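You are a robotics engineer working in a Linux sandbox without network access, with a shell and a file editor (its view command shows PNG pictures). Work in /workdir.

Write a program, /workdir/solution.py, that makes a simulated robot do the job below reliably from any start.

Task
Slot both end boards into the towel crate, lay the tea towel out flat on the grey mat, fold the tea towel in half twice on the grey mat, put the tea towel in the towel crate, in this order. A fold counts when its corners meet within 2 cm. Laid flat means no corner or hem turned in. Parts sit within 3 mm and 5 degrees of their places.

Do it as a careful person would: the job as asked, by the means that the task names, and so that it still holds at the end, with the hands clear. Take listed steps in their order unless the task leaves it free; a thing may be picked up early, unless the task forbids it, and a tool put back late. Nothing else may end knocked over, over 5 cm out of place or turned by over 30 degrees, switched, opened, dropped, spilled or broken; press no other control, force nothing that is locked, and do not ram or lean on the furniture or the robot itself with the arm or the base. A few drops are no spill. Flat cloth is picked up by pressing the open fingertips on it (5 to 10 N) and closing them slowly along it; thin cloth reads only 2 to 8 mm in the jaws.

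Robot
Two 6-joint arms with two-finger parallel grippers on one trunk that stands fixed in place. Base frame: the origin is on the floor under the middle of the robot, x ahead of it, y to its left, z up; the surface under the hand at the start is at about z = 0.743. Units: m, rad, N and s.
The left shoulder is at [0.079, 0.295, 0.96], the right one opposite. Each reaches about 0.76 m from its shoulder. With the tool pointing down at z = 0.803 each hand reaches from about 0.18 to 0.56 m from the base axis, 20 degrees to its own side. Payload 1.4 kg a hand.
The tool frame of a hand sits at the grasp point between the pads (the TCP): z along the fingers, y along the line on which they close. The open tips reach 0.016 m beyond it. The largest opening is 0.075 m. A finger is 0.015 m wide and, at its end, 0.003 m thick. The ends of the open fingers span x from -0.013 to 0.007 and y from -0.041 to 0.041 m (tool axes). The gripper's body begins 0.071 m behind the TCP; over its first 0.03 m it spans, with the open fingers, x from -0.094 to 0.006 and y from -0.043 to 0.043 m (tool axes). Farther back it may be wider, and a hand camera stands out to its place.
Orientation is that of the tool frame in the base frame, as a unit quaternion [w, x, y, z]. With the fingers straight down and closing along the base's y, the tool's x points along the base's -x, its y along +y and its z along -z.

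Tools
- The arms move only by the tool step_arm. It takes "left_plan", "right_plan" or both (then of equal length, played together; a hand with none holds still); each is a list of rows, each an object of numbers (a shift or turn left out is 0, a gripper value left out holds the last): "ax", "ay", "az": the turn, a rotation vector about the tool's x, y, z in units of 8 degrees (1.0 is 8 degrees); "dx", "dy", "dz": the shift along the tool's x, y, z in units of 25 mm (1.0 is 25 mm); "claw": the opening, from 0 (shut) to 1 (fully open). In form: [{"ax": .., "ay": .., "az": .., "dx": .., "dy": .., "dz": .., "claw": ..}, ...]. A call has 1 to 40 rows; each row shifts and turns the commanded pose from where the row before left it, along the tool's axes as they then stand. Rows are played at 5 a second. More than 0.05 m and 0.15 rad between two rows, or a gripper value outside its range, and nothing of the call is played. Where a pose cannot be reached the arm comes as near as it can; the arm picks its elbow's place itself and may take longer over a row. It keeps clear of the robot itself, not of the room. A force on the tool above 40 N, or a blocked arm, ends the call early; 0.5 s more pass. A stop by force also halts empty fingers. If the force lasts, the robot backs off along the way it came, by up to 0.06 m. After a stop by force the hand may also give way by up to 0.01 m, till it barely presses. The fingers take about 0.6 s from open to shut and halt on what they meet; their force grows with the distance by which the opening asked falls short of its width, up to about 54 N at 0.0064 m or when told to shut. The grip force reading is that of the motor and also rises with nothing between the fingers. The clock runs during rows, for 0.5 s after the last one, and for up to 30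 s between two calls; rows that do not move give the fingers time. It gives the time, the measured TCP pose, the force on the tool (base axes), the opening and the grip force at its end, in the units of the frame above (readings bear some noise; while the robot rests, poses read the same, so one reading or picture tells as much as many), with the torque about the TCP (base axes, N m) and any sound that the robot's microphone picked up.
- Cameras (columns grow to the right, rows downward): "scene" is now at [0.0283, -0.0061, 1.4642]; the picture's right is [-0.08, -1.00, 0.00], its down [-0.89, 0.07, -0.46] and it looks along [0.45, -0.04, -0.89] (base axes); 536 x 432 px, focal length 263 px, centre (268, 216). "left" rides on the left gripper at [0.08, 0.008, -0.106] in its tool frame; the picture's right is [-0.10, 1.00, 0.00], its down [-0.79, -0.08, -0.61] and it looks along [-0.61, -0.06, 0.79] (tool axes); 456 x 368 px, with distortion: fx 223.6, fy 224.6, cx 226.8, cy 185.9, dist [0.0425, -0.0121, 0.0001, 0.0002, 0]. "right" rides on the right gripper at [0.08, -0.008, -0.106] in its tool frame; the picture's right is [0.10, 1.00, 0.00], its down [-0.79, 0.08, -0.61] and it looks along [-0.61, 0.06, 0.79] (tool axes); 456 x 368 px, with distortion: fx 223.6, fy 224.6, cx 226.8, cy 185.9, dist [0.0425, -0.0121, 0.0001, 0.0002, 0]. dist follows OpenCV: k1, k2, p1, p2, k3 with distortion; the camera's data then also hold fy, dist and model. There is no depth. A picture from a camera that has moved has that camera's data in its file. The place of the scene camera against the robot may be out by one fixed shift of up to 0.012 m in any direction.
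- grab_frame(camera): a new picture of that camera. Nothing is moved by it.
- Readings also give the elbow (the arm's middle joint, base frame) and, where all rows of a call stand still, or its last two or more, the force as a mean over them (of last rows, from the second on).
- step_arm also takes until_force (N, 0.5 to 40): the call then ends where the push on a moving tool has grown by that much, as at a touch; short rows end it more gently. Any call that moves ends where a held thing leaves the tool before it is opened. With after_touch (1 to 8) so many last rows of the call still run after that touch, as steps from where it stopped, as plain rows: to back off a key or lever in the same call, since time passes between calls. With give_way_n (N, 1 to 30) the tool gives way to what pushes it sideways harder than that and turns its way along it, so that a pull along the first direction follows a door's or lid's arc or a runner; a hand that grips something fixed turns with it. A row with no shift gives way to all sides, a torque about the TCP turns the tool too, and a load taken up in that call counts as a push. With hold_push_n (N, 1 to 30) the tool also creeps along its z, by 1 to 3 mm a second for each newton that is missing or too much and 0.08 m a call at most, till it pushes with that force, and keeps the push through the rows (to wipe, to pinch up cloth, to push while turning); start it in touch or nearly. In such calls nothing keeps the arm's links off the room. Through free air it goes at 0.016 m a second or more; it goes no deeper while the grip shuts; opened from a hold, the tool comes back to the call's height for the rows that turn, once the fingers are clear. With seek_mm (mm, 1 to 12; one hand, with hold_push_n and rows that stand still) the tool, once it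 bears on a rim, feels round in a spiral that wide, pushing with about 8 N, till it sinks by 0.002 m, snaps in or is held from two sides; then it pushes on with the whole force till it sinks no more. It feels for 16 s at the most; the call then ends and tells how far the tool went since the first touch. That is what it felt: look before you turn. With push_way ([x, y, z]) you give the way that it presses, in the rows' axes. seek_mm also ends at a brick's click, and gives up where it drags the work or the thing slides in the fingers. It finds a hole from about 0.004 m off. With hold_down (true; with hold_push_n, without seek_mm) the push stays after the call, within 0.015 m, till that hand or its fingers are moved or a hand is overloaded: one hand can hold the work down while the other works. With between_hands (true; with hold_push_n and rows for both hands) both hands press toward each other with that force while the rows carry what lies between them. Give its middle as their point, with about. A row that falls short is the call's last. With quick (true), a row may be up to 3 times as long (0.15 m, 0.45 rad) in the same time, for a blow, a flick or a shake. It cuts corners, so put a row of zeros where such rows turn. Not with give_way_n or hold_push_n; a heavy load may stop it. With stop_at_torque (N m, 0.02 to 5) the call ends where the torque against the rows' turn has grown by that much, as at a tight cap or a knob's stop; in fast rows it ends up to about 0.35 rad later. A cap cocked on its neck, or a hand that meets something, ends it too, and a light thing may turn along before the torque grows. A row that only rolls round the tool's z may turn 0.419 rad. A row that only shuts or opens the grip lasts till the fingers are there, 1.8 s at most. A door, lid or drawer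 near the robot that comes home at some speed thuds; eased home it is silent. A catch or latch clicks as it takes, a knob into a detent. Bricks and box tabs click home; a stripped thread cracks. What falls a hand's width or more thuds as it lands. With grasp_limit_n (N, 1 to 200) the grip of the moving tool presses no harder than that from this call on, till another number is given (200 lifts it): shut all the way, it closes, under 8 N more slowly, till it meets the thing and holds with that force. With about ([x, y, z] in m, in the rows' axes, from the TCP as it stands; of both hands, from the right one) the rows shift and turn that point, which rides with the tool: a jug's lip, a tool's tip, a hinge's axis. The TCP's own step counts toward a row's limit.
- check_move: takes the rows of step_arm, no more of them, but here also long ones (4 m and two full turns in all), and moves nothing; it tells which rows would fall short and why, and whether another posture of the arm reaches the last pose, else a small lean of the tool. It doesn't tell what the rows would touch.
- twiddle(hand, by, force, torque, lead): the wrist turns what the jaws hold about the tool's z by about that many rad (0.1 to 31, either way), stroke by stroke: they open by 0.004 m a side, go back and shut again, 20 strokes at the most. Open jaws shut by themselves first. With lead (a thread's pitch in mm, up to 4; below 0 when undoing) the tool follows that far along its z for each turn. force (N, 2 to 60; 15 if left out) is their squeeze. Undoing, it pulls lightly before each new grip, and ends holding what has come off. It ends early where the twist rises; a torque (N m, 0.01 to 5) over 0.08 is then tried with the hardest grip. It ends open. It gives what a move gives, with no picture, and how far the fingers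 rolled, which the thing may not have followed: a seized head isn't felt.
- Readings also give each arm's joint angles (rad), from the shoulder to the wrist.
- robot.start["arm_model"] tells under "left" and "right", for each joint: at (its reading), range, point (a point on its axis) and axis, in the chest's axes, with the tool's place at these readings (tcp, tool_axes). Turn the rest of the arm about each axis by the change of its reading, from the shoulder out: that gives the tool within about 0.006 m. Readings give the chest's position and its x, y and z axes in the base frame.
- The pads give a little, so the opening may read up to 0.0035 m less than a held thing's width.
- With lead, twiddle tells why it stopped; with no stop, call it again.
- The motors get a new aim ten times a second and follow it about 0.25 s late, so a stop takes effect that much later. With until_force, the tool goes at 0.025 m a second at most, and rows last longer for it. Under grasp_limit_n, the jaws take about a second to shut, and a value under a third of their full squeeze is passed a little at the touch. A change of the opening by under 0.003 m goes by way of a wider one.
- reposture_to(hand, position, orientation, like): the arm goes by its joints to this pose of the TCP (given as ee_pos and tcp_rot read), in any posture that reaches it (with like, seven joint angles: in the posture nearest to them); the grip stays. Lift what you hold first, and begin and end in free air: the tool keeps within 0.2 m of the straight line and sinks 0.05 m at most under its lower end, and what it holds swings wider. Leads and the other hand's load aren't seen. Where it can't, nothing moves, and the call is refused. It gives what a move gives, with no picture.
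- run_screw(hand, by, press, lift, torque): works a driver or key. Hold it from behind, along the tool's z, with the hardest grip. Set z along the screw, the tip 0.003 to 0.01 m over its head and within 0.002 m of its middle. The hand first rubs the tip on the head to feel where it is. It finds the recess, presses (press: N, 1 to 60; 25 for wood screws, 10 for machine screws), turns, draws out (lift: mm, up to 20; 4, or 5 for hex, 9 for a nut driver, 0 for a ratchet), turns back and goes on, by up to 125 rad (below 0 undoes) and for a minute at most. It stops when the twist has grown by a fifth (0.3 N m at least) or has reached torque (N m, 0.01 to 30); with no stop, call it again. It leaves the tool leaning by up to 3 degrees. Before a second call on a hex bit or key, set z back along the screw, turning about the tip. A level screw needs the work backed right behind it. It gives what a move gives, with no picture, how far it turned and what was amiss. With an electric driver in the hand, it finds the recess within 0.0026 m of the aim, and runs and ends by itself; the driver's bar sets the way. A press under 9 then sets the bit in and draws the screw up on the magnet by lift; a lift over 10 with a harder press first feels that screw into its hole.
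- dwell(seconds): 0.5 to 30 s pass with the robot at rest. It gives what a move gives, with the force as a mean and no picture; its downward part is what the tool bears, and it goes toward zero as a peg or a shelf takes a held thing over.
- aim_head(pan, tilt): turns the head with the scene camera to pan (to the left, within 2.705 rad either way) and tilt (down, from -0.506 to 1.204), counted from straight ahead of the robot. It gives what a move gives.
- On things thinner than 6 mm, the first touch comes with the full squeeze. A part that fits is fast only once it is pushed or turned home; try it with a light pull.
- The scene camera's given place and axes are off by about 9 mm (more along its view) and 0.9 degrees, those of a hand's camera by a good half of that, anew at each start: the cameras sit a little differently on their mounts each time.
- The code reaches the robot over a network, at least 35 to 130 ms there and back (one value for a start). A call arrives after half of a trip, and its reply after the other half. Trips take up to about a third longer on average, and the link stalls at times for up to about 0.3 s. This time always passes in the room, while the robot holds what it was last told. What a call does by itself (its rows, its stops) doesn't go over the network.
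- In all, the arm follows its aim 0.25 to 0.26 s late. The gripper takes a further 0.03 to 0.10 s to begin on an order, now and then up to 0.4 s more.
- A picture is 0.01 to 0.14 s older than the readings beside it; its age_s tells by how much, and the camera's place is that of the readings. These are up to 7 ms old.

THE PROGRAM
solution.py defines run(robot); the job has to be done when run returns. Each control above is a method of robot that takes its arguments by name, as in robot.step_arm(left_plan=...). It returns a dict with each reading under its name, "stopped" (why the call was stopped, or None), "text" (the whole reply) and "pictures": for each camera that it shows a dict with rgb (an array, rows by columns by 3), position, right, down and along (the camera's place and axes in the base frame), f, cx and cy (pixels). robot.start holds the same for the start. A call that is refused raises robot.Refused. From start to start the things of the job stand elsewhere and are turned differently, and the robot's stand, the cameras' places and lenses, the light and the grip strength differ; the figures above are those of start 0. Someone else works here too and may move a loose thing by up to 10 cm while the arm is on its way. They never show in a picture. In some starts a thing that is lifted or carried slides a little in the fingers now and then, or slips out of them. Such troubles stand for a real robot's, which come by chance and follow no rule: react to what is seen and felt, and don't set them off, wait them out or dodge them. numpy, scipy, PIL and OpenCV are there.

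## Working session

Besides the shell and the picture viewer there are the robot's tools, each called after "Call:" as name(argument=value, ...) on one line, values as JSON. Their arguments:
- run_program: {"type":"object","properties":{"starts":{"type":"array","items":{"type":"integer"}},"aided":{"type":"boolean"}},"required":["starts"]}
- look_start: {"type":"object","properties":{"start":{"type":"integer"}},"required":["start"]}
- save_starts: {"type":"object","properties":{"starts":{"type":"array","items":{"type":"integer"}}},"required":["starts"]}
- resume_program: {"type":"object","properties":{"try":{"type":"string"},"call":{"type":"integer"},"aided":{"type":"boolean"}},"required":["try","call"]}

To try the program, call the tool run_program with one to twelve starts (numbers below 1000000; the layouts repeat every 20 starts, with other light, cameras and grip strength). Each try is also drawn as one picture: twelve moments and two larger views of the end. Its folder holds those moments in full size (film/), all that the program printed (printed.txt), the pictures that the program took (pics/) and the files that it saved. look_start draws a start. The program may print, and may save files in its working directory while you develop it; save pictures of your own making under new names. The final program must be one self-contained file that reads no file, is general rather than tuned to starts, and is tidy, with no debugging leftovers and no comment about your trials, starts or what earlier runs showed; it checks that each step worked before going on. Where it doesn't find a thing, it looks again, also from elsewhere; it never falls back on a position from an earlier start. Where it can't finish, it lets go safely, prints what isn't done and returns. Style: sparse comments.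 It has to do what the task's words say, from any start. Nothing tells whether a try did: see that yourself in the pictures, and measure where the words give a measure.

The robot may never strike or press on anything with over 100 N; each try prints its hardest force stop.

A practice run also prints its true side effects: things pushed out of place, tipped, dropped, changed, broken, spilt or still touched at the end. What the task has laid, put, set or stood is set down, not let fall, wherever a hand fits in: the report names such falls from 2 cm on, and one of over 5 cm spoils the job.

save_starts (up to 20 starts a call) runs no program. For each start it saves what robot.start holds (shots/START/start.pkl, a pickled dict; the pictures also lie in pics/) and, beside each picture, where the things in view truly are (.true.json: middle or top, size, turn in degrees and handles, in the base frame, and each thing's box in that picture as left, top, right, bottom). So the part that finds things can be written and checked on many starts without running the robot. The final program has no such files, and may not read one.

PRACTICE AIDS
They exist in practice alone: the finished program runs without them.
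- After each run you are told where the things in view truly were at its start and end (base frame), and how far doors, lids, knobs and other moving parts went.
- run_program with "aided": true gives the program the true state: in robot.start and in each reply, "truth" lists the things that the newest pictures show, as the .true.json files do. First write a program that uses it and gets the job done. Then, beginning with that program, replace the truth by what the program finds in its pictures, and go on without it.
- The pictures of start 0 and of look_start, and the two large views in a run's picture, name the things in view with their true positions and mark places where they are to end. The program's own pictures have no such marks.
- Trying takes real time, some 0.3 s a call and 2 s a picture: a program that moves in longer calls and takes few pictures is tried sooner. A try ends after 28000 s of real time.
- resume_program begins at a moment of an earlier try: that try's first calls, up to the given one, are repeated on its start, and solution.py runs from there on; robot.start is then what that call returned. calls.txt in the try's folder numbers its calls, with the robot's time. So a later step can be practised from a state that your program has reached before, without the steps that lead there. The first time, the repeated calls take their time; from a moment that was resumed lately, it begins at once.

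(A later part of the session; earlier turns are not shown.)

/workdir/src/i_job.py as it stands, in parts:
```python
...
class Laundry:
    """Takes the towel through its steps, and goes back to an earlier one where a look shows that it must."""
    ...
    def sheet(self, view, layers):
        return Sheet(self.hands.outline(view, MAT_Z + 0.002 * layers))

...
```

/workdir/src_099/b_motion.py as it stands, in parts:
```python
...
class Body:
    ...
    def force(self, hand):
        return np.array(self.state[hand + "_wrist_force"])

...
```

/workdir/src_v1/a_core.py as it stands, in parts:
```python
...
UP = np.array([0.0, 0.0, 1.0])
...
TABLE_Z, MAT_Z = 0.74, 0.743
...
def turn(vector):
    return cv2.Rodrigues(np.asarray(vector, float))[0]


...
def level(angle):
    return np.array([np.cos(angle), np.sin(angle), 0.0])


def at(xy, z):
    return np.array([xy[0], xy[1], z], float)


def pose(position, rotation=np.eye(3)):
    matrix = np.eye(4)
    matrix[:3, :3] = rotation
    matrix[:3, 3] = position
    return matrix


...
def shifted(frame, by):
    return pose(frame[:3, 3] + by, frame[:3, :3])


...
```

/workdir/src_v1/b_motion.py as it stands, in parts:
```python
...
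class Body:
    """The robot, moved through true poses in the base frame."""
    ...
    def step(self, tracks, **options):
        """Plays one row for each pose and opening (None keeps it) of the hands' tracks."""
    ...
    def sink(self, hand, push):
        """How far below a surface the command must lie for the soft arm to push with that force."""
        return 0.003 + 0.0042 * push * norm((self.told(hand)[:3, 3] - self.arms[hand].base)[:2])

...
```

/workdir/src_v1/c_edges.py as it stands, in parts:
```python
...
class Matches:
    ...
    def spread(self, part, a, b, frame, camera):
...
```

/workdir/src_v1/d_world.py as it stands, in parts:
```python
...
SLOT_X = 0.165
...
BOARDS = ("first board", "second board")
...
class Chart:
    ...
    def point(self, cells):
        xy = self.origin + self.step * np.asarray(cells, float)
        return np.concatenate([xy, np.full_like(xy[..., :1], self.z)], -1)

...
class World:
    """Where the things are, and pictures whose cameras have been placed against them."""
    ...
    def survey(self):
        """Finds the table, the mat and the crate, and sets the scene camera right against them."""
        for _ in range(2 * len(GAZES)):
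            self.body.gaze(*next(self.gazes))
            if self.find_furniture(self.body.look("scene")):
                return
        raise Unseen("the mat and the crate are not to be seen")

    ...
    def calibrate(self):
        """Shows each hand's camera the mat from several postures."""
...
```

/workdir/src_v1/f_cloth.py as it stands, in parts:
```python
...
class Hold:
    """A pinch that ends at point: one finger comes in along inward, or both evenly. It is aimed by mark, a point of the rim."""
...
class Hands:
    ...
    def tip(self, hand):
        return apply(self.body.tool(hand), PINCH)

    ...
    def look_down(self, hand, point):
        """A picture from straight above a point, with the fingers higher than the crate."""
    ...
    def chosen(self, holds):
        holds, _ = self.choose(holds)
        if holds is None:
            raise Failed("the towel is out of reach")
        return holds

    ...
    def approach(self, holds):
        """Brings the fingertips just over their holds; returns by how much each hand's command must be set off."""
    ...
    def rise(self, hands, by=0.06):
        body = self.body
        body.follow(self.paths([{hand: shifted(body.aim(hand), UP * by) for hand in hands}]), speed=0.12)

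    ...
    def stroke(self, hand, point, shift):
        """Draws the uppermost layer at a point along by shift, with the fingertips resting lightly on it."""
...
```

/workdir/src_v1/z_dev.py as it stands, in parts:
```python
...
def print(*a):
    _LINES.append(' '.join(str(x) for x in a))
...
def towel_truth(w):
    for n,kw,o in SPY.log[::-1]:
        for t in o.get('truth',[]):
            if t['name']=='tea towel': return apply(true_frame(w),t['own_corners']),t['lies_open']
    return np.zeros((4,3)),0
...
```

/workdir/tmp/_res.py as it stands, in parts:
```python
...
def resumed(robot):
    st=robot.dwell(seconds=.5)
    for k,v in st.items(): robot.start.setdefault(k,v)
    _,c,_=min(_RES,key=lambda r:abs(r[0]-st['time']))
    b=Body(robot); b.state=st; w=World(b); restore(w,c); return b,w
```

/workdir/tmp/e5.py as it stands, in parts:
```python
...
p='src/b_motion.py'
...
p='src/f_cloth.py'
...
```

View /workdir/tmp/v.png

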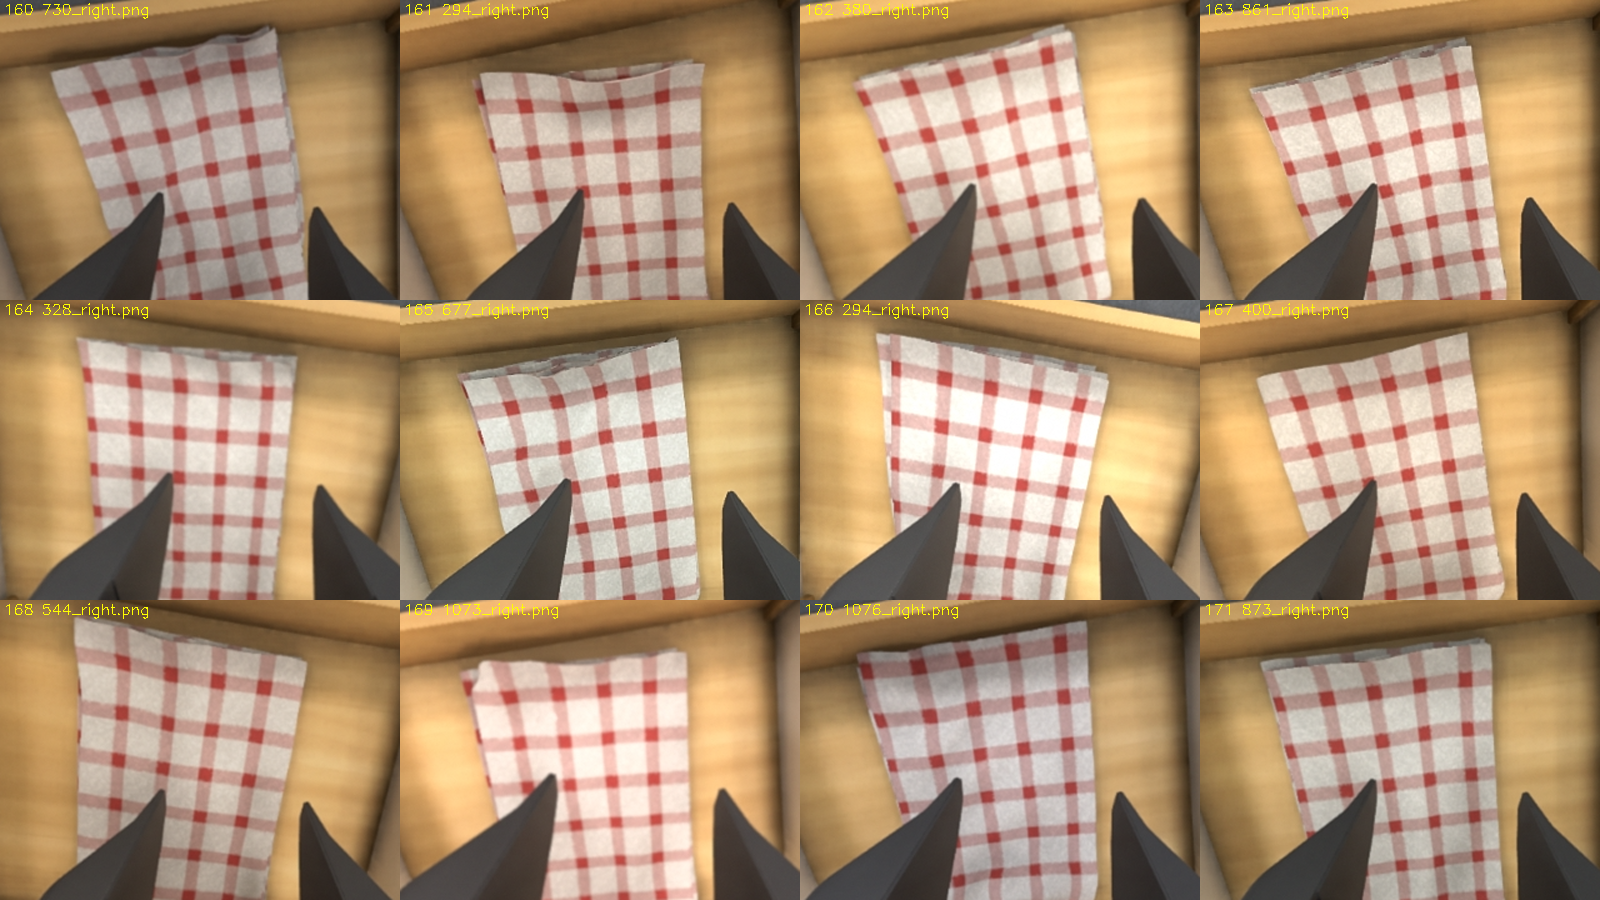

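```bash
cd /workdir; cat > tmp/t111.py <<'E'
import cv2,glob,numpy as np,sys,json
s=sys.argv[1]; a=int(sys.argv[2]); cols=int(sys.argv[3]); sc=float(sys.argv[4])
fs=sorted(glob.glob(f'runs/{s}/pics/*_scene.png'),key=lambda p:int(p.split('/')[-1].split('_')[0]))
fs=[f for f in fs if int(f.split('/')[-1].split('_')[0])>=a]
ims=[]
for f in fs:
    im=cv2.imread(f); j=json.load(open(f[:-3]+'json'))
    P=np.array(j['position']);R=np.array([j['right'],j['down'],j['along']])
    xs=np.arange(.72,.18,-.002/sc); ys=np.arange(.22,-.6,-.002/sc)
    X,Y=np.meshgrid(xs,ys,indexing='ij'); Q=(np.stack([X,Y,0*X+.75],-1)-P)@R.T
    im=cv2.remap(im,np.float32(j['cx']+j['f']*Q[...,0]/Q[...,2]),np.float32(j['cy']+j['f']*Q[...,1]/Q[...,2]),cv2.INTER_CUBIC)
    cv2.putText(im,f.split("/")[-1].split('_')[0],(2,10),0,.35,(0,255,255),1); ims.append(im)
while len(ims)%cols: ims.append(0*ims[0])
cv2.imwrite('tmp/v.png',np.vstack([np.hstack(ims[i:i+cols]) for i in range(0,len(ims),cols)]))
print(len(fs))
E
./py tmp/t111.py 100_start169 100 9 0.43
```

```text
88
```

View /workdir/tmp/v.png

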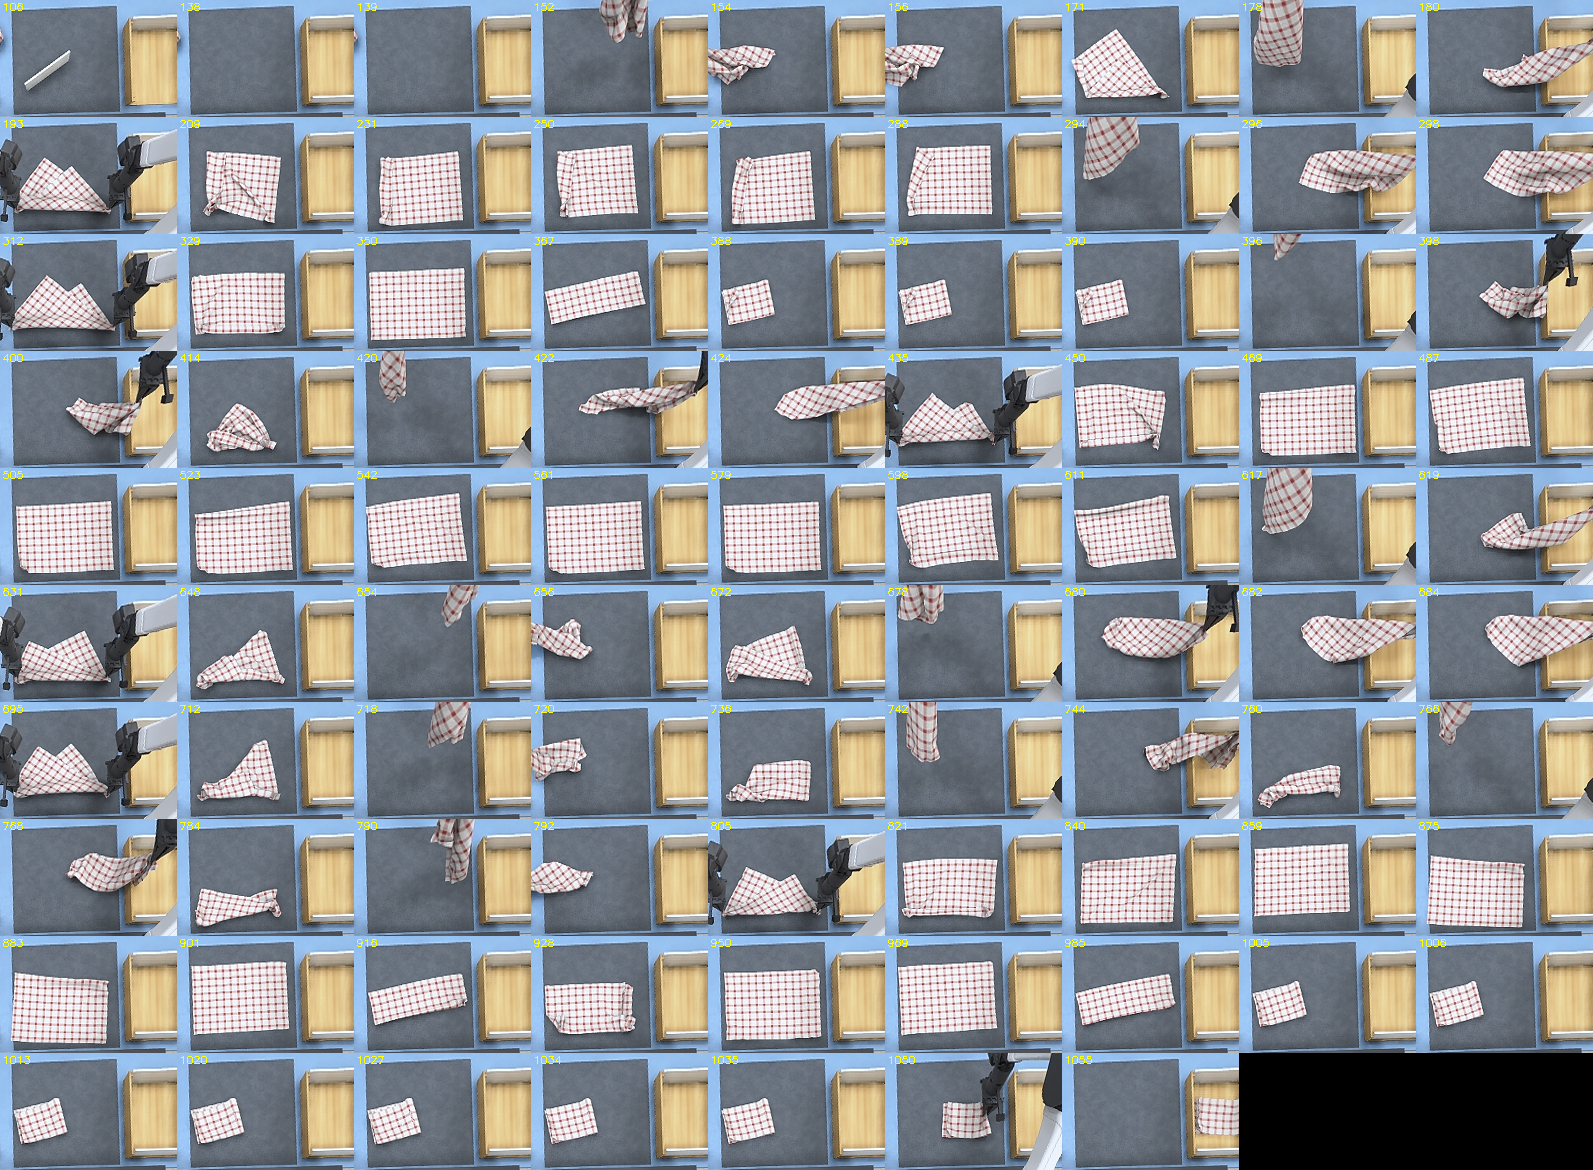

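```bash
cd /workdir; cat src/d_world.py
```

```text
# ---------------------------------------------------------------- the things of the job

MAT = 0.49
TABLE = np.array([1.2, 0.7])
CRATE = np.array([0.358, 0.252, 0.06])
PLANK = 0.008
SLOT_X = 0.165
BOARD = np.array([0.234, 0.008, 0.066])
BOARDS = ("first board", "second board")
REST = np.array([0.14, 0.08, 0.02])
TOWEL = np.array([0.438, 0.317])
GAZES = ((0.0, 1.1), (-0.2, 1.0), (0.2, 1.0), (0.0, 1.2))
BALL = np.array([unit(way) for way in itertools.product((-1, 0, 1), repeat=3)])


def furniture():
    boxes = [Box("table", "table", (0, 0, -0.001), (*TABLE, 0.002)),
             Box("mat", "mat", (0, 0, 0.0015), (MAT, MAT, 0.003)),
             Box("crate", "wood", (0, 0, PLANK / 2), (*CRATE[:2], PLANK)),
             Box("rest", "wood", (0, 0, REST[2] / 2), REST),
             *(Box(part, "board", (0, 0, 0), BOARD) for part in BOARDS)]
    for side in (-1, 1):
        boxes.append(Box("crate", "wood", (0, side * (CRATE[1] - PLANK) / 2, CRATE[2] / 2), (CRATE[0], PLANK, CRATE[2])))
        for x in (-SLOT_X - 0.0088, -SLOT_X + 0.0088, SLOT_X - 0.0088, SLOT_X + 0.0088):
            centre = (x, side * (CRATE[1] / 2 - 1.5 * PLANK), (CRATE[2] + PLANK) / 2)
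            boxes.append(Box("crate", "wood", centre, (0.0075, PLANK, CRATE[2] - PLANK), fine=True))
    return boxes


def finger_ends(width):
    return np.array([[0.007, side * (width / 2 + 0.0015), 0.0135] for side in (-1, 1)])


def hand_outline(width):
    """Points along the outer edges of the fingers, the gripper's body and the camera, in the tool frame."""
    tip, half = (0, 0.003, TIP), np.array([0, width / 2, 0])
    lines = [np.linspace(half + tip + np.array([x, 0, 0]), half + root, 12)
             for x, root in ((0.007, (0, 0.032, -0.056)), (-0.008, (-0.08, 0.012, -0.056)), (0, (-0.04, 0.03, -0.056)))]
    lines += [np.linspace((-0.094, 0, -0.071), (-0.094, 0.045, -0.071), 5), np.linspace((0.1, 0.022, -0.09), (0.115, 0.022, -0.115), 4)]
    points = np.vstack([*lines, np.linspace((0, 0, TIP), half + tip, 6)])
    return np.vstack([points, points * (1, -1, 1)])


def gripper_mask(view, mount, width):
    """Where the hand's own fingers and body show in its camera."""
    mask = np.zeros(view.rgb.shape[:2], np.uint8)
    shapes = [[(x, y, z) for x, z in ((-0.004, -0.055), (-0.07, -0.055), (-0.02, -0.14)) for y in (-0.07, 0.07)]]
    for side in (-1, 1):
        outline = [(0.006, 0, TIP), (0.006, 0.004, TIP), (-0.013, 0, TIP), (-0.001, 0.019, -0.02), (-0.004, 0.032, -0.056),
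                   (-0.004, 0, -0.056), (-0.08, 0, -0.056)]
        shapes.append([(x, side * (width / 2 + y), z) for x, y, z in outline])
    for shape in shapes:
        cv2.fillConvexPoly(mask, cv2.convexHull(np.int32(view.project(np.array(shape), mount).round())), 1)
    return cv2.dilate(mask, np.ones((3, 3)))


def find_fingertips(views, mount, width):
    """Pixels of both fingertips: the fingers are what stays dark in all pictures of a hand's camera."""
    brightest = np.max([view.smooth.max(2) for view in views], axis=0)
    tips = []
    for column, row in np.int32(views[0].project(finger_ends(width), mount)):
        window = brightest[row - 40:row + 60, column - 45:column + 45]
        finger, ground = np.percentile(window[-20:], 15), np.percentile(window[15:50], 25)
        fine = cv2.resize(window, None, fx=4, fy=4, interpolation=cv2.INTER_LINEAR)
        labels, count = ndimage.label(fine < (finger + ground) / 2)
        if count == 0 or ground < finger + 25:
            return None
        rows, columns = np.nonzero(labels == np.bincount(labels[-80:].ravel(), minlength=2)[1:].argmax() + 1)
        end = rows < rows.min() + 12
        tips.append((np.array([columns[end].mean(), rows.min()]) + 0.5) / 4 - 0.5 + (column - 45, row - 40))
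    return np.array(tips)


def largest(mask):
    labels, count = ndimage.label(mask)
    return labels == np.bincount(labels.ravel())[1:].argmax() + 1 if count else np.zeros(mask.shape, bool)


def disc(radius):
    return cv2.getStructuringElement(cv2.MORPH_ELLIPSE, (2 * int(radius) + 1,) * 2)


def morph(mask, operation, radius):
    return cv2.morphologyEx(mask.astype(np.uint8), operation, disc(radius)) > 0


def hull(mask):
    return cv2.fillConvexPoly(np.zeros(mask.shape, np.uint8), cv2.convexHull(cv2.findNonZero(mask.astype(np.uint8))), 1) > 0


def wooden(rgb):
    return (rgb[..., 1] > 1.25 * rgb[..., 2]) & (rgb[..., 0] > 50)


def reddish(rgb):
    return (rgb[..., 0] > 1.17 * rgb[..., 1] + 5) & (rgb[..., 1] < 1.17 * rgb[..., 2])


def without_cloth(view, margin=9):
    view = copy.copy(view)
    view.hidden = view.hidden | morph(reddish(view.smooth), cv2.MORPH_DILATE, margin)
    return view


class Chart:
    """A picture redrawn as seen from straight above; rows run along x and columns along y."""

    def __init__(self, view, z, centre, size, step):
        self.z, self.step = z, step
        self.origin = np.asarray(centre)[:2] - np.asarray(size) / 2
        cells = np.stack(np.indices(np.int32(np.broadcast_to(size, 2) / step)), -1)
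        self.points = self.point(cells)
        self.pixels = view.project(self.points).clip(-9, 9999)
        self.rgb = sample(view.smooth, self.pixels)
        self.seen = sample(view.hidden, self.pixels, cv2.BORDER_CONSTANT, 1) == 0

    def point(self, cells):
        xy = self.origin + self.step * np.asarray(cells, float)
        return np.concatenate([xy, np.full_like(xy[..., :1], self.z)], -1)

    def cell(self, points):
        return (np.asarray(points)[..., :2] - self.origin) / self.step

    def frame(self, mask, area, spread=1.8):
        """The frame of the rectangle round a region of about that area, its x along the longer side."""
        if not 1 / spread < mask.sum() * self.step ** 2 / area < spread:
            return None
        corners = cv2.boxPoints(cv2.minAreaRect(np.float32(self.points[mask][:, :2])))
        side = max(np.diff(corners[:3], axis=0), key=norm)
        return pose(at(corners.mean(0), TABLE_Z), turn(UP * wrap(heading(side), np.pi)))


class World:
    """Where the things are, and pictures whose cameras have been placed against them."""

    SLIDING = np.array([1, 1, 0, 0, 0, 4.0])

    def __init__(self, body):
        self.body = body
        self.boxes = furniture()
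        self.frames = {}
        self.head, self.gazes = np.eye(4), itertools.cycle(GAZES)
        self.mount = {}
        self.gains = {camera: [np.zeros(3)] for camera in ("scene", *HANDS)}

    def refine(self, view, loose, reaches, sway=np.zeros((6, 6)), fixed=(), mount=np.eye(4)):
        """Fits loose parts (with the spread of each freedom) and the camera (with the root of its covariance)."""
        carrier = view.pose @ inverse(mount)

        def arrange(values):
            frames = dict(self.frames)
            for part, by in zip(loose, values[6:].reshape(-1, 6)):
                by = by * loose[part]
                frames[part] = frames[part] @ pose(by[:3], turn(by[3:]))
            return frames, nudged(carrier, sway @ values[:6]) @ mount

        boxes = [box for box in self.boxes if box.part in self.frames]
        values, doubt, matches = align(view, boxes, arrange, 6 + 6 * len(loose), (*loose, *fixed), reaches)
        return Fit(*arrange(values), sway @ values[:6], sway @ doubt[:6, :6] @ sway.T, matches)

    def survey(self):
        """Finds the table, the mat and the crate, and sets the scene camera right against them."""
        for _ in range(2 * len(GAZES)):
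            self.body.gaze(*next(self.gazes))
            if self.find_furniture(self.body.look("scene")):
                return
        raise Unseen("the mat and the crate are not to be seen")

    def look_from_elsewhere(self):
        self.body.gaze(*next(self.gazes))
        view = without_cloth(self.overview())
        fit = self.refine(view, {}, (5, 3, 2), np.diag([0.003] * 3 + [0.005] * 3), ("mat", "table"))
        if fit.share() > 0.4:
            self.head = inverse(view.told) @ fit.camera

    def find_furniture(self, view):
        rgb = Chart(view, TABLE_Z, (0.55, 0), (0.9, 1.6), 0.004).rgb + 4
        blueness = np.log(rgb[..., 2] / rgb[..., 0])
        blue = largest(morph((blueness > np.percentile(blueness, 90) - 0.14) & (rgb[..., 2] > 100), cv2.MORPH_OPEN, 1))
        if not blue.any():
            return False
        view.smooth *= np.float32(COLOURS["table"] / np.median(rgb[blue] - 4, axis=0))
        chart = Chart(view, TABLE_Z, (0.55, 0), (0.9, 1.6), 0.004)
        table = hull(blue)
        dark = largest(morph(table & (chart.rgb.max(2) < 135) & ~wooden(chart.rgb), cv2.MORPH_OPEN, 2))
        found = {"table": chart.frame(table, TABLE.prod()), "mat": chart.frame(dark, MAT ** 2)}
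        if any(frame is None for frame in found.values()):
            return False
        self.frames.update(found)
        if not self.find_wood(view):
            return False
        loose = dict.fromkeys(("table", "mat", "crate"), 0.03 * self.SLIDING)
        fit = self.refine(view, loose, (14, 7, 3, 2), np.diag([0.008] * 3 + [0.012] * 3))
        self.frames, self.head = fit.frames, inverse(view.told) @ fit.camera
        return min(fit.share("mat"), fit.share("crate")) > 0.4

    def find_wood(self, view):
        """Roughly places the crate and the board rest: the two wooden things on the table."""
        high, low = (Chart(view, TABLE_Z + z, (0.55, 0), (0.9, 1.6), 0.004) for z in (0.035, 0.012))
        on_table = self.within("table", low.points, TABLE / 2 + 0.008)
        wood = wooden(high.rgb) & on_table
        crate = high.frame(largest(morph(wood, cv2.MORPH_OPEN, 4)), CRATE[:2].prod())
        if crate is None:
            crate = high.frame(largest(morph(ndimage.binary_fill_holes(wood), cv2.MORPH_OPEN, 4)), CRATE[:2].prod())
        if crate is None:
            return False
        self.frames["crate"] = crate
        rest = wooden(low.rgb) & self.within("table", low.points, TABLE / 2 - 0.015)
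        rest &= ~self.within("crate", low.points, CRATE[:2] / 2 + 0.07)
        rest = largest(morph(morph(rest, cv2.MORPH_OPEN, 1), cv2.MORPH_CLOSE, 6))
        rest = low.frame(rest, 0.7 * REST[:2].prod(), spread=2.5)
        if rest is not None:
            self.frames["rest"] = rest
        return True

    def find_crate(self, view):
        if self.find_wood(view):
            fit = self.refine(view, {"crate": 0.03 * self.SLIDING}, (10, 5, 3, 2))
            self.frames = fit.frames
            if fit.share("crate") > 0.3:
                return
        raise Unseen("the crate is not to be seen")

    def follow_crate(self, view):
        """The frames of all things after the crate, with its boards, has been moved."""
        frames = self.frames
        self.frames = {part: frame for part, frame in frames.items() if part not in BOARDS}
        self.find_crate(without_cloth(view))
        motion = self.frames["crate"] @ inverse(frames["crate"])
        return frames | {part: motion @ frames[part] for part in ("crate", *BOARDS)}

    def crate_stays(self, view):
        fit = self.refine(without_cloth(view), {"crate": 0.01 * self.SLIDING}, (5, 3, 2))
        note('crate', fit.count("crate"), fit.share("crate"), gap(fit.frames["crate"], self.frames["crate"])[0])
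        return fit.share("crate") > 0.3 and gap(fit.frames["crate"], self.frames["crate"])[0] < 0.008

    @staticmethod
    def cover(view, points):
        if apply(inverse(view.pose), points)[:, 2].min() > 0.01:
            cv2.fillConvexPoly(view.hidden, cv2.convexHull(np.int32(view.project(points).clip(-3000, 3000))), 1)

    def cover_arms(self, view, hands):
        for hand in hands:
            for *centre, radius in self.body.arms[hand].balls(self.body.tool(hand), self.body.width(hand)):
                self.cover(view, centre + 1.1 * radius * BALL)

    def off_things(self, tool, width):
        """How far a hand stays from the walls of the crate and from the boards."""
        points = apply(tool, hand_outline(width))
        gaps = []
        for box in self.boxes:
            if box.part in self.frames and box.half[2] > 0.005 and not box.fine:
                beyond = np.abs(apply(inverse(self.frames[box.part]), points) - box.centre) - box.half
                gaps.append((np.linalg.norm(np.maximum(beyond, 0), axis=1) + np.minimum(beyond.max(1), 0)).min())
        return min(gaps)

    def within(self, part, points, half):
        return (np.abs(apply(inverse(self.frames[part]), points)[..., :2]) < half).all(-1)

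    def balance(self, camera, view):
        """Takes the colour cast out of a picture by the mat and the table in it."""
        pixels = np.stack(np.meshgrid(*(np.arange(2, n, 6) for n in view.rgb.shape[1::-1])), -1).reshape(-1, 2)
        pixels = pixels[view.hidden[pixels[:, 1], pixels[:, 0]] == 0]
        points = view.on_level(pixels, TABLE_Z)
        expected = np.where(self.within("mat", points, MAT / 2)[:, None], COLOURS["mat"], COLOURS["table"])
        gains = np.log(expected / (view.smooth[pixels[:, 1], pixels[:, 0]] + 1))
        gains = gains[self.within("table", points, TABLE / 2) & ~self.within("crate", points, CRATE[:2] / 2 + 0.05)]
        gain = np.median(self.gains[camera], axis=0)
        for radius in (0.4, 0.2, 0.12):
            near = np.abs(gains - gain).max(1, initial=0) < radius
            if near.sum() > 30:
                gain = np.median(gains[near], axis=0)
        self.gains[camera].append(gain)
        view.smooth *= np.float32(np.exp(gain))

    def overview(self):
        view = self.body.look("scene")
        view.pose = view.told @ self.head
        self.cover_arms(view, HANDS)
        self.balance("scene", view)
        return view

    def peek(self, hand):
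        return self.place(hand, self.body.look(hand), self.body.told(hand), self.body.width(hand), [OTHER[hand]])

    def place(self, hand, view, told, width, others=()):
        """Finds where a hand's camera was from the furniture it shows, and lets the arm learn from that."""
        drift, mount = self.body.drift[hand], self.mount[hand]
        view.pose = drift.true(told) @ mount
        view.hidden = gripper_mask(view, mount, width)
        self.cover_arms(view, others)
        self.balance(hand, view)
        fit = self.refine(without_cloth(view, 14), {"crate": 0.002 * self.SLIDING}, (22, 11, 5, 3, 2)[2 * drift.settled:],
                          np.linalg.cholesky(drift.covariance(told)), ("mat", "table"), mount)
        view.agreement = fit.share()
        if fit.count() > 50 and fit.share() > 0.45:
            drift.learn(told, fit.change, fit.doubt)
            view.pose = fit.camera
        return view

    def calibrate(self):
        """Shows each hand's camera the mat from several postures."""
        body, shots = self.body, {hand: [] for hand in HANDS}
        stances = [(0.33, 0.30, 0.97, -0.2, 0.0), (0.50, 0.27, 0.92, -1.3, 0.2), (0.42, 0.17, 0.92, 0.8, 0.0),
                   (0.36, 0.19, 0.92, -1.6, 0.1), (0.50, 0.17, 0.92, -0.2, 0.3), (0.48, 0.44, 0.92, 0.0, 0.0), (0.36, 0.44, 0.92, 0.2, 0.0)]
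        for number, (x, y, z, yaw, lean) in enumerate(stances):
            body.travel({hand: body.in_reach(hand, pose((x, SIDE[hand] * y, z), downward(SIDE[hand] * yaw, lean, -0.6 * SIDE[hand])))
                         for hand in HANDS}, width=OPENING)
            for hand in HANDS:
                shots[hand].append((body.look(hand), body.told(hand), body.width(hand)))
            if number >= 5 and all([self.find_mount(hand, shots[hand]) for hand in HANDS]):
                break
        for hand in HANDS:
            self.find_drift(hand, shots[hand])

    def find_drift(self, hand, shots):
        """Fits the pictures in turn, from other guesses for the wrist's error till they agree well."""
        body, trials = self.body, []
        for number, wrist in enumerate(itertools.product((0.0, 0.06, -0.06), repeat=2)):
            body.drift[hand] = Drift(body.arms[hand], wrist)
            first = (number + 1) % len(shots)
            trials.append((np.mean([self.place(hand, *shot).agreement for shot in shots[first:] + shots[:first]]), body.drift[hand]))
            if trials[-1][0] > 0.72:
                break
        note('drift', hand, [round(float(t[0]), 2) for t in trials])
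        body.drift[hand] = max(trials, key=lambda trial: trial[0])[1]
        body.drift[hand].settled = True

    def find_mount(self, hand, shots):
        view, told, width = shots[0]
        mount = self.mount[hand] = inverse(told) @ view.told
        tips = find_fingertips([shot[0] for shot in shots], mount, width)
        if tips is None:
            return False
        spread = np.repeat([0.005, 0.008], 3)
        fit = optimize.least_squares(
            lambda v: np.r_[(view.project(finger_ends(width), nudged(mount, v * spread)) - tips).ravel() / 0.3, v], np.zeros(6))
        if fit.cost < 20:
            self.mount[hand] = nudged(mount, fit.x * spread)
        return fit.cost < 20
```

```bash
cd /workdir; cat src/b_motion.py
```

```text
# ---------------------------------------------------------------- motion

OPENING = 0.075
EMPTY = 0.0008
CRUISE = 0.92
ROW_KEYS = ("dx", "dy", "dz", "ax", "ay", "az")
ROW_UNITS = np.repeat([0.025, np.radians(8)], 3)


def row_between(a, b):
    step = inverse(a) @ b
    return dict(zip(ROW_KEYS, (np.r_[step[:3, 3], turn_vector(step[:3, :3])] / ROW_UNITS).round(5).tolist()))


def row_step(row):
    values = ROW_UNITS * [row.get(key, 0.0) for key in ROW_KEYS]
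    return pose(values[:3], turn(values[3:]))


def subdivided(tracks, longest):
    """Puts in rows wherever a step of a hand shifts or turns farther than one row may."""
    finer = {hand: track[:1] for hand, track in tracks.items()}
    for legs in zip(*(zip(track, track[1:]) for track in tracks.values())):
        count = int(max(max(gap(a[0], b[0]) / longest) for a, b in legs)) + 1
        for track, ((a, _), (b, width)) in zip(finer.values(), legs):
            track += [(blend(a, b, part / count), width) for part in range(1, count + 1)]
    return finer


def paced(paths, speed, spin):
    """Resamples the hands' paths together into one pose a row."""
    legs = max(map(len, paths.values())) - 1
    paths = {hand: path + path[-1:] * (legs + 1 - len(path)) for hand, path in paths.items()}
    seconds = [max(max(np.divide(gap(*path[leg:leg + 2]), (speed, spin))) for path in paths.values()) + 1e-6 for leg in range(legs)]
    clock = np.r_[0, np.cumsum(seconds)]
    places = np.interp(np.linspace(0, clock[-1], int(5 * clock[-1]) + 2)[1:], clock, np.arange(legs + 1)).clip(0, legs - 1e-9)
    return {hand: [blend(*path[int(place):int(place) + 2], place % 1) for place in places] for hand, path in paths.items()}


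class Body:
    """The robot, moved through true poses in the base frame."""

    def __init__(self, robot):
        self.robot = robot
        self.state = robot.start
        chest = pose(self.state["chest position"], np.array(self.state["chest axes"]).T)
        self.arms = {hand: Arm(robot.start["arm_model"][hand], chest) for hand in HANDS}
        self.drift = {hand: Drift(arm) for hand, arm in self.arms.items()}
        self.command = {hand: self.told(hand) for hand in HANDS}

    def told(self, hand):
        w, x, y, z = self.state[hand + "_tcp_rot"]
        return pose(self.state[hand + "_ee_pos"], Rotation.from_quat([x, y, z, w]).as_matrix())

    def tool(self, hand):
        return self.drift[hand].true(self.told(hand))

    def aim(self, hand):
        return self.drift[hand].true(self.command[hand])

    def width(self, hand):
        return self.state[hand + "_grip_width"]

    def grips(self, hand):
        return self.width(hand) > EMPTY and (self.width(hand) < 0.01 or self.state[hand + "_grip_force"] > 3)

    def look(self, camera):
        return View(self.robot.grab_frame(camera=camera)["pictures"][camera])

    def gaze(self, pan, tilt):
        self.park()
        self.state = self.robot.aim_head(pan=pan, tilt=tilt)

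    def play(self, rows, **options):
        """Plays rows of step_arm and returns why they ended early, if they did."""
        try:
            self.state = self.robot.step_arm(**{hand + "_plan": plan for hand, plan in rows.items()}, **options)
        except self.robot.Refused as refusal:
            raise Failed(f"a move was refused: {refusal}") from refusal
        reason = self.state["stopped"] or next((f"{key}: {self.state[key]}" for key in self.state if "out of reach" in key), None)
        for hand, plan in rows.items():
            self.command[hand] = self.told(hand) if reason else np.linalg.multi_dot([self.command[hand], *map(row_step, plan)])
        return reason

    def jaws(self, widths, **options):
        self.play({hand: [{"claw": width / OPENING}, {}] for hand, width in widths.items()}, **options)

    def step(self, tracks, **options):
        """Plays one row for each pose and opening (None keeps it) of the hands' tracks."""
        tracks = {hand: [(self.arms[hand].nearest(self.drift[hand].told(tool)), width) for tool, width in track]
                  for hand, track in tracks.items()}
        longest = np.array([0.048, 0.145]) * (3 if options.get("quick") else 1)
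        while any(tracks.values()):
            tracks = subdivided({hand: [(self.command[hand], None), *track] for hand, track in tracks.items()}, longest)
            rows = {hand: [row_between(last, told) | ({} if width is None else {"claw": float(np.clip(width / OPENING, 0, 1))})
                           for (last, _), (told, width) in zip(track, track[1:41])] for hand, track in tracks.items()}
            holding = [hand for hand in HANDS if self.grips(hand)]
            reason = self.play(rows, **options)
            if reason and ("left the tool" not in reason or any(self.width(hand) < EMPTY for hand in holding)):
                raise Failed(reason)
            played = int(re.search(r"\d+", f"{reason} 40")[0])
            tracks = {hand: track[1 + max(played, 1):] for hand, track in tracks.items()}

    def follow(self, paths, speed=0.2, spin=0.6, width=None, **options):
        """Leads the hands together through their lists of poses."""
        paths = paced({hand: [self.aim(hand), *path] for hand, path in paths.items()}, speed, spin)
        widths = width if isinstance(width, dict) else dict.fromkeys(paths, width)
        self.step({hand: [(tool, widths[hand]) for tool in path] for hand, path in paths.items()}, **options)

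    def move(self, hand, *path, **options):
        self.follow({hand: path}, **options)

    def sink(self, hand, push):
        """How far below a surface the command must lie for the soft arm to push with that force."""
        return 0.003 + 0.0042 * push * norm((self.told(hand)[:3, 3] - self.arms[hand].base)[:2])

    def astray(self, hand):
        """How far, sideways, the hand has come to rest from its command."""
        return at((self.told(hand) - self.command[hand])[:3, 3], 0.0)

    def room(self, hand, tool):
        return self.arms[hand].room(self.drift[hand].told(tool))

    def off_trunk(self, hand, tool, width=0.0):
        return self.arms[hand].off_trunk(self.drift[hand].told(tool), width)

    def in_reach(self, hand, goal, about=(0, 0, 0)):
        """The pose, leaned about a point of the tool as far as the arm's reach or the trunk demands."""
        arm, point = self.arms[hand], apply(goal, about)
        swing = np.cross(level(arm.bearing(point)), UP)
        found = []
        for lean in np.radians([*range(0, -27 * int(point[0] < 0.35), -3), *range(0, 110, 2)]):
            rotation = turn(lean * swing) @ goal[:3, :3]
            leaned = pose(point - rotation @ about, rotation)
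            if arm.room(leaned) > 0 and self.room(hand, leaned) > 0.08:
                found.append((self.off_trunk(hand, leaned, self.width(hand)), leaned))
                if found[-1][0] > 0.01 or len(found) > 9:
                    break
        if not found:
            raise Failed(f"the {hand} hand cannot reach {point.round(2)}")
        return max(found, key=lambda option: option[0])[1]

    def risen(self, hand, tool):
        return self.in_reach(hand, shifted(tool, UP * (CRUISE - tool[2, 3]))) if tool[2, 3] < CRUISE else tool

    def waiting(self, hand, swivel=0.0):
        angle = SIDE[hand] * swivel
        return pose(at(self.arms[hand].base + 0.29 * level(angle), 0.97), downward(angle))

    def route(self, hand, *stops):
        """Joint-wise from stop to stop, kept at the cruising height."""
        arm = self.arms[hand]
        joints = [arm.joints(stop) for stop in stops]
        between = [arm.forward(q) for a, b in zip(joints, joints[1:]) for q in np.linspace(a, b, 12 // (len(stops) - 1) + 1)[1:]]
        return [self.risen(hand, tool) if tool[2, 3] < CRUISE - 0.01 else tool for tool in between]

    def between_arms(self, paths):
        """The least gap between the arms along paths of equal length."""
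        return float(apart(*(np.array([self.arms[hand].balls(tool, self.width(hand)) for tool in paths.get(hand, [self.tool(hand)])])
                             for hand in HANDS)).min())

    def clearance(self, paths):
        trunk = min(self.off_trunk(hand, tool, self.width(hand)) for hand, path in paths.items() for tool in path)
        return min(trunk, self.between_arms(paths) - 0.008)

    def aloft(self, tools):
        """Poses at the cruising height over these, moved aside where the arms would meet there."""
        for aside in (0.0, 0.03, 0.06, 0.09):
            risen = {hand: self.risen(hand, shifted(tool, (0, SIDE[hand] * aside, 0))) for hand, tool in tools.items()}
            if self.between_arms({hand: [tool] for hand, tool in risen.items()}) > 0.04:
                break
        return risen

    def travel(self, goals, width=None, speed=0.22):
        """Up, across and down to the goals, by the first way that keeps the arms clear."""
        starts, ends = self.aloft({hand: self.aim(hand) for hand in goals}), self.aloft(goals)
        enough = min(0.015, self.clearance({hand: [starts[hand], ends[hand]] for hand in goals}) - 0.004)
        ways = []
        for detours, late in itertools.product(((), HANDS[:1], HANDS[1:], HANDS), (None, *HANDS)):
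            paths = {}
            for hand in goals:
                route = self.route(hand, starts[hand], *[self.waiting(hand)] * (hand in detours), ends[hand])
                paths[hand] = [starts[hand]] * 8 + route if hand == late else [starts[hand]] + route + route[-1:] * 7
            ways.append((self.clearance(paths), paths))
            if ways[-1][0] > enough:
                break
        room, paths = max(ways, key=lambda way: way[0])
        if room < enough - 0.02:
            raise Failed("the arms have no clear way")
        self.follow({hand: path + [goals[hand]] for hand, path in paths.items()}, speed=speed, spin=0.68, width=width)

    def park(self, hands=HANDS):
        goals = {hand: self.waiting(hand, 1.1) for hand in hands}
        goals = {hand: goal for hand, goal in goals.items() if gap(self.tool(hand), goal)[0] > 0.06}
        if goals:
            self.travel(goals)

    def lower_and_open(self):
        """The last resort for letting go: straight down to the table, as far as the hands get."""
        for hand in filter(self.grips, HANDS):
            tool = self.tool(hand)
            with contextlib.suppress(Failed):
                self.move(hand, self.in_reach(hand, shifted(tool, UP * min(TABLE_Z + 0.06 - tool[2, 3], 0))), speed=0.05)
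        self.jaws(dict.fromkeys(HANDS, OPENING))
```

```bash
cd /workdir; for s in $(seq 148 159); do echo "== $s $(tail -1 runs/099_start$s/calls.txt)"; grep -E "bundle . 0|UNDO|DONE|trailing" runs/099_start$s/out.txt | sed -E 's/top.*lt,rt,rb//' | cut -c1-110; done
```

```text
== 148 408 743.1 s step_arm
[347 644s] bundle 2 0  [[-2, 3], [-14, -1], [-26, 3]] spread 26 27
[356 660s] bundle 2 0  [[4, 7], [-9, 3], [-14, 10]] spread 18 18
[365 675s] bundle 2 0  [[4, 7], [0, -2], [-3, 4]] spread 9 10
[389 715s] bundle 3 0  [[0, 0], [-9, -13], [-32, -4]] spread 32 37
[398 728s] bundle 3 0  [[-2, 0], [-3, -4], [-10, 9]] spread 15 18
[407 740s] bundle 3 0  [[-2, 1], [-2, -4], [-4, 5]] spread 9 12
[407 740s] DONE 9 12
== 149 300 543.7 s step_arm
[260 473s] bundle 2 0  [[-1, 3], [0, 4], [0, 3]] spread 4 5
[283 513s] bundle 3 0  [[-6, 1], [-3, 3], [-15, 3]] spread 15 16
[291 528s] bundle 3 0  [[-3, 1], [9, -2], [-2, 0]] spread 12 13
[299 541s] bundle 3 0  [[2, 0], [9, -1], [3, 0]] spread 9 10
[299 541s] DONE 9 10
== 150 320 596.7 s step_arm
[263 495s] bundle 2 0  [[-1, 2], [-14, 2], [-34, 5]] spread 34 36
[271 510s] bundle 2 0  [[2, 6], [-10, 6], [-23, 15]] spread 28 30
[279 525s] bundle 2 0  [[2, 6], [-9, 7], [-9, 8]] spread 12 18
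[303 565s] bundle 3 0  [[-6, 1], [-27, 2], [-28, 2]] spread 28 30
[311 579s] bundle 3 0  [[7, 0], [-9, 1], [-7, 0]] spread 16 17
[319 594s] bundle 3 0  [[14, -1], [0, -1], [2, -2]] spread 14 17
[319 594s] DONE 14 17
== 151 419 835.6 s step_arm
[244 476s] UNDO
[380 766s] bundle 2 0  [[1, 5], [-10, 7], [-17, 7]] spread 19 21
[389 782s] bundle 2 0  [[2, 5], [-2, 7], [-2, 5]] spread 7 16
[410 820s] bundle 3 0  [[0, 0], [-18, 4], [-36, 11]] spread 37 38
[418 833s] bundle 3 0  [[0, 1], [-12, -1], [-6, 6]] spread 12 22
[418 833s] DONE 12 22
== 152 383 688.9 s step_arm
[353 636s] bundle 2 0  [[-1, 3], [3, -18], [0, 1]] spread 21 22
[374 674s] bundle 3 0  [[-19, 6], [-16, -16], [-31, 2]] spread 31 32
[382 686s] bundle 3 0  [[-18, 5], [1, -22], [-8, -5]] spread 33 33
[382 686s] DONE 33 33
== 153 283 535.7 s step_arm
[234 448s] bundle 2 0  [[-2, 2], [-20, 2], [-41, 3]] spread 41 41
[242 464s] bundle 2 0  [[0, 2], [-11, 5], [-29, 8]] spread 30 31
[250 479s] bundle 2 0  [[0, 2], [-2, 1], [-7, 2]] spread 7 9
[274 520s] bundle 3 0  [[-2, 0], [-18, 2], [-26, 1]] spread 26 26
[282 533s] bundle 3 0  [[0, 0], [-2, 2], [-6, 0]] spread 6 7
[282 533s] DONE 6 7
== 154 252 482.4 s step_arm
[222 427s] bundle 2 0  [[3, 3], [-7, 9], [-7, 8]] spread 11 17
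[244 466s] bundle 3 0  [[0, 1], [-18, 1], [-37, 12]] spread 39 40
[251 480s] bundle 3 0  [[0, 1], [-2, -2], [-5, 1]] spread 5 11
[251 480s] DONE 5 11
== 155 288 546.7 s step_arm
[249 478s] bundle 2 0  [[1, 3], [-5, -4], [-6, -3]] spread 10 12
[270 516s] bundle 3 0  [[-1, 1], [-16, -7], [-33, 6]] spread 33 34
[278 530s] bundle 3 0  [[0, 1], [7, -8], [-7, 6]] spread 20 20
[287 544s] bundle 3 0  [[0, 1], [6, -8], [6, -5]] spread 11 12
[287 544s] DONE 11 12
== 156 279 520.6 s step_arm
[224 425s] bundle 2 0  [[2, 5], [-4, -2], [-16, 3]] spread 18 20
[232 439s] bundle 2 0  [[2, 5], [-3, -1], [-12, 7]] spread 14 17
[240 454s] bundle 2 0  [[2, 5], [-1, 0], [-5, 5]] spread 7 18
[262 491s] bundle 3 0  [[-1, 2], [-12, -4], [-29, 6]] spread 29 30
[270 506s] bundle 3 0  [[-2, 1], [-2, -6], [-6, 0]] spread 7 16
[278 518s] bundle 3 0  [[-1, 2], [-2, -5], [-6, 2]] spread 8 15
[278 518s] DONE 8 15
== 157 575 1145.3 s step_arm
[258 502s] bundle 2 0  [[4, 5], [13, 4], [26, 2]] spread 26 26
[266 517s] bundle 2 0  [[4, 5], [14, 4], [27, 0]] spread 27 27
[274 532s] bundle 2 0  [[4, 4], [20, -5], [25, -30]] spread 41 41
[282 547s] bundle 2 0  [[6, 2], [25, -29], [31, -61]] spread 69 69
[283 547s] UNDO
[377 743s] bundle 2 0  [[4, 4], [47, -14], [-14, -20]] spread 61 69
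[385 758s] bundle 2 0  [[4, 4], [46, -16], [-10, -11]] spread 57 66
[393 774s] bundle 2 0  [[4, 5], [40, -3], [-42, 31]] spread 89 92
[400 787s] bundle 2 0  [[4, 5], [40, -5], [-41, 26]] spread 86 90
[401 787s] UNDO
[518 1033s] bundle 2 0  [[2, 5], [26, 0], [27, -9]] spread 28 28
[526 1048s] bundle 2 0  [[2, 5], [25, -2], [27, -14]] spread 31 31
[534 1063s] bundle 2 0  [[2, 5], [24, -6], [26, -19]] spread 34 34
[542 1078s] bundle 2 0  [[0, 6], [16, 0], [6, -1]] spread 18 19
[549 1091s] bundle 2 0  [[0, 5], [17, -2], [12, -8]] spread 19 20
[550 1091s] UNDO
== 158 551 1141.1 s step_arm
[234 459s] bundle 2 0  [[-4, 2], [-18, 7], [-76, -14]] spread 77 84
[242 475s] bundle 2 0  [[-3, 3], [-10, 11], [-69, -11]] spread 70 77
[250 491s] bundle 2 0  [[-2, 3], [-1, 9], [-5, 7]] spread 9 14
[258 506s] bundle 2 0  [[-2, 3], [-1, 9], [-14, 14]] spread 20 21
[265 521s] bundle 2 0  [[-2, 3], [-17, 13], [-39, 18]] spread 42 43
[266 521s] UNDO
[452 921s] UNDO
== 159 485 905.6 s step_arm
[452 849s] bundle 2 0  [[-1, 5], [-9, 6], [-10, 0]] spread 11 12
[475 888s] bundle 3 0  [[-3, 0], [-17, 3], [-28, -2]] spread 28 29
[484 903s] bundle 3 0  [[2, 1], [3, 1], [1, -4]] spread 5 7
[484 903s] DONE 5 7
```

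```bash
cd /workdir; grep -n "def place_of\|def slot\|SLOT_X" src/e_boards.py | head; grep -n "PLACES =" src/*.py; cat > tmp/x19.py <<'E'

def run(robot):
    st=robot.dwell(seconds=.5)
    for k,v in st.items(): robot.start.setdefault(k,v)
    b=Body(robot); b.state=st; w=World(b); w.survey(); w.calibrate()
    for part,side in zip(BOARDS,(1,-1)): w.frames[part]=w.frames['crate']@pose((side*SLOT_X,0,0.041),turn(UP*np.pi/2))
    La=Laundry(w); H=La.hands
    centre=La.sheet(La.look(),6).centre
    def look(t):
        H.look_down("right", centre + (0.03, 0.05, 0)); c=towel_truth(w)[0]; print('!',SPY.n,t,mm(c),spread(c)); return c
    c=look('start')
    for d in (0.02,0.012):
        try: H.stroke('right',at(c.mean(0)-d,MAT_Z+0.012),np.zeros(3))
        except Failed as e: print('! failed',e)
        c=look('pat %g'%d)
E
./mkall tmp/x19.py; grep -n "def unit" -A3 src/a_core.py
```

```text
139:    def slots(self):
141:        slots = [self.world.frames["crate"] @ pose((side * SLOT_X, 0, CRATE[2]), turn(-side * np.pi / 2 * UP)) for side in (-1, 1)]
src/e_outline.py:7:PLACES = np.array([(1, 1), (-1, 1), (-1, -1), (1, -1)])
31:def unit(v):
32-    v = np.asarray(v, float)
33-    return v / max(np.linalg.norm(v), 1e-12)
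34-
```

Call:
resume_program(try="100_start161", call=261, aided=true)

```text
start 161: the program ran to its end; ended at 532 s after 37 calls; force stops 0; side effects: none; picture: runs/101_start161/film.png
truly, at the start (base frame, m): end board middle [0.223, 0.329, 0.778], turned -82.0 degrees; end board middle [0.273, 0.336, 0.778], turned -82.0 degrees; tea towel middle [0.498, 0.309, 0.759], its own corners [[0.451, 0.386, 0.741], [0.403, 0.274, 0.741], [0.595, 0.3, 0.741], [0.554, 0.376, 0.741]], 24% lying open; grey mat top [0.445, -0.07, 0.743], turned -90.0 degrees; towel crate top [0.405, -0.465, 0.748], turned -90.0 degrees; board rest middle [0.248, 0.332, 0.75], turned -82.0 degrees
truly, at the end (base frame, m): end board middle [0.24, -0.465, 0.781], turned 90.0 degrees; end board middle [0.57, -0.466, 0.781], turned -90.0 degrees; tea towel middle [0.406, -0.473, 0.753], its own corners [[0.491, -0.379, 0.756], [0.487, -0.377, 0.755], [0.491, -0.376, 0.752], [0.486, -0.375, 0.749]], 25% lying open; grey mat top [0.445, -0.07, 0.743], turned -90.0 degrees; towel crate top [0.405, -0.465, 0.748], turned -90.0 degrees; towel crate middle [0.405, -0.465, 0.77], turned -90.0 degrees; board rest middle [0.247, 0.332, 0.75], turned -82.0 degrees
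! 25 start [[480, -397, 778], [474, -388, 756], [480, -386, 751], [475, -385, 749]] (13, 32)
! 31 pat 0.02 [[480, -389, 756], [475, -387, 755], [480, -386, 752], [475, -385, 749]] (6, 9)
! 37 pat 0.012 [[480, -389, 756], [476, -387, 755], [480, -386, 752], [475, -385, 749]] (6, 9)
wall 59 cpu 5
```

```bash
cd /workdir; cat > tmp/x20.py <<'E'

def run(robot):
    b,w=resumed(robot)
    La=Laundry(w); H=La.hands
    centre=La.sheet(La.look(),6).centre
    def look(t):
        H.look_down("right", centre + (0.03, 0.05, 0)); c=towel_truth(w)[0]; print('!',SPY.n,t,mm(c),spread(c)); return c
    c=look('start'); k=at(c[1:].mean(0),MAT_Z+0.012)
    hold=Hold(k-(0.02,0.02,0),level(0),0.0,even=True); hold.point[2]=k[2]
    hold=H.chosen({'right':[hold]})['right']
    print('!',np.round(hold.rotation,2).tolist())
    off=H.approach({'right':hold})['right']
    for push in (2,5):
        low=-b.sink('right',push); out=[]
        for dx,dy in [(-20,-20),(-60,-20),(-40,-20),(-30,-20),(-20,-20),(-12,-20),(-6,-20),(0,-20),(6,-20),(14,-20),(22,-20),(-12,-20),(-40,-20),(-40,-40),(-12,-40),(-12,-20)]:
            s=off+np.array([dx+20,dy+20,0])/1000
            b.step({'right':[(shifted(hold.pose(1,r),s),None) for r in (0.014,0.014,0.006,0,low,low)]})
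            out.append((dx,dy,np.round((H.tip('right')-k)*1000,1).tolist(),round(b.force('right')[2])))
            b.step({'right':[(shifted(hold.pose(1,r),s),None) for r in (0,0.014)]})
        print('!',push,out)
    H.rise(['right']); look('end')
E
./mkres tmp/x20.py 101_start161:25
```

```text
(no output)
```

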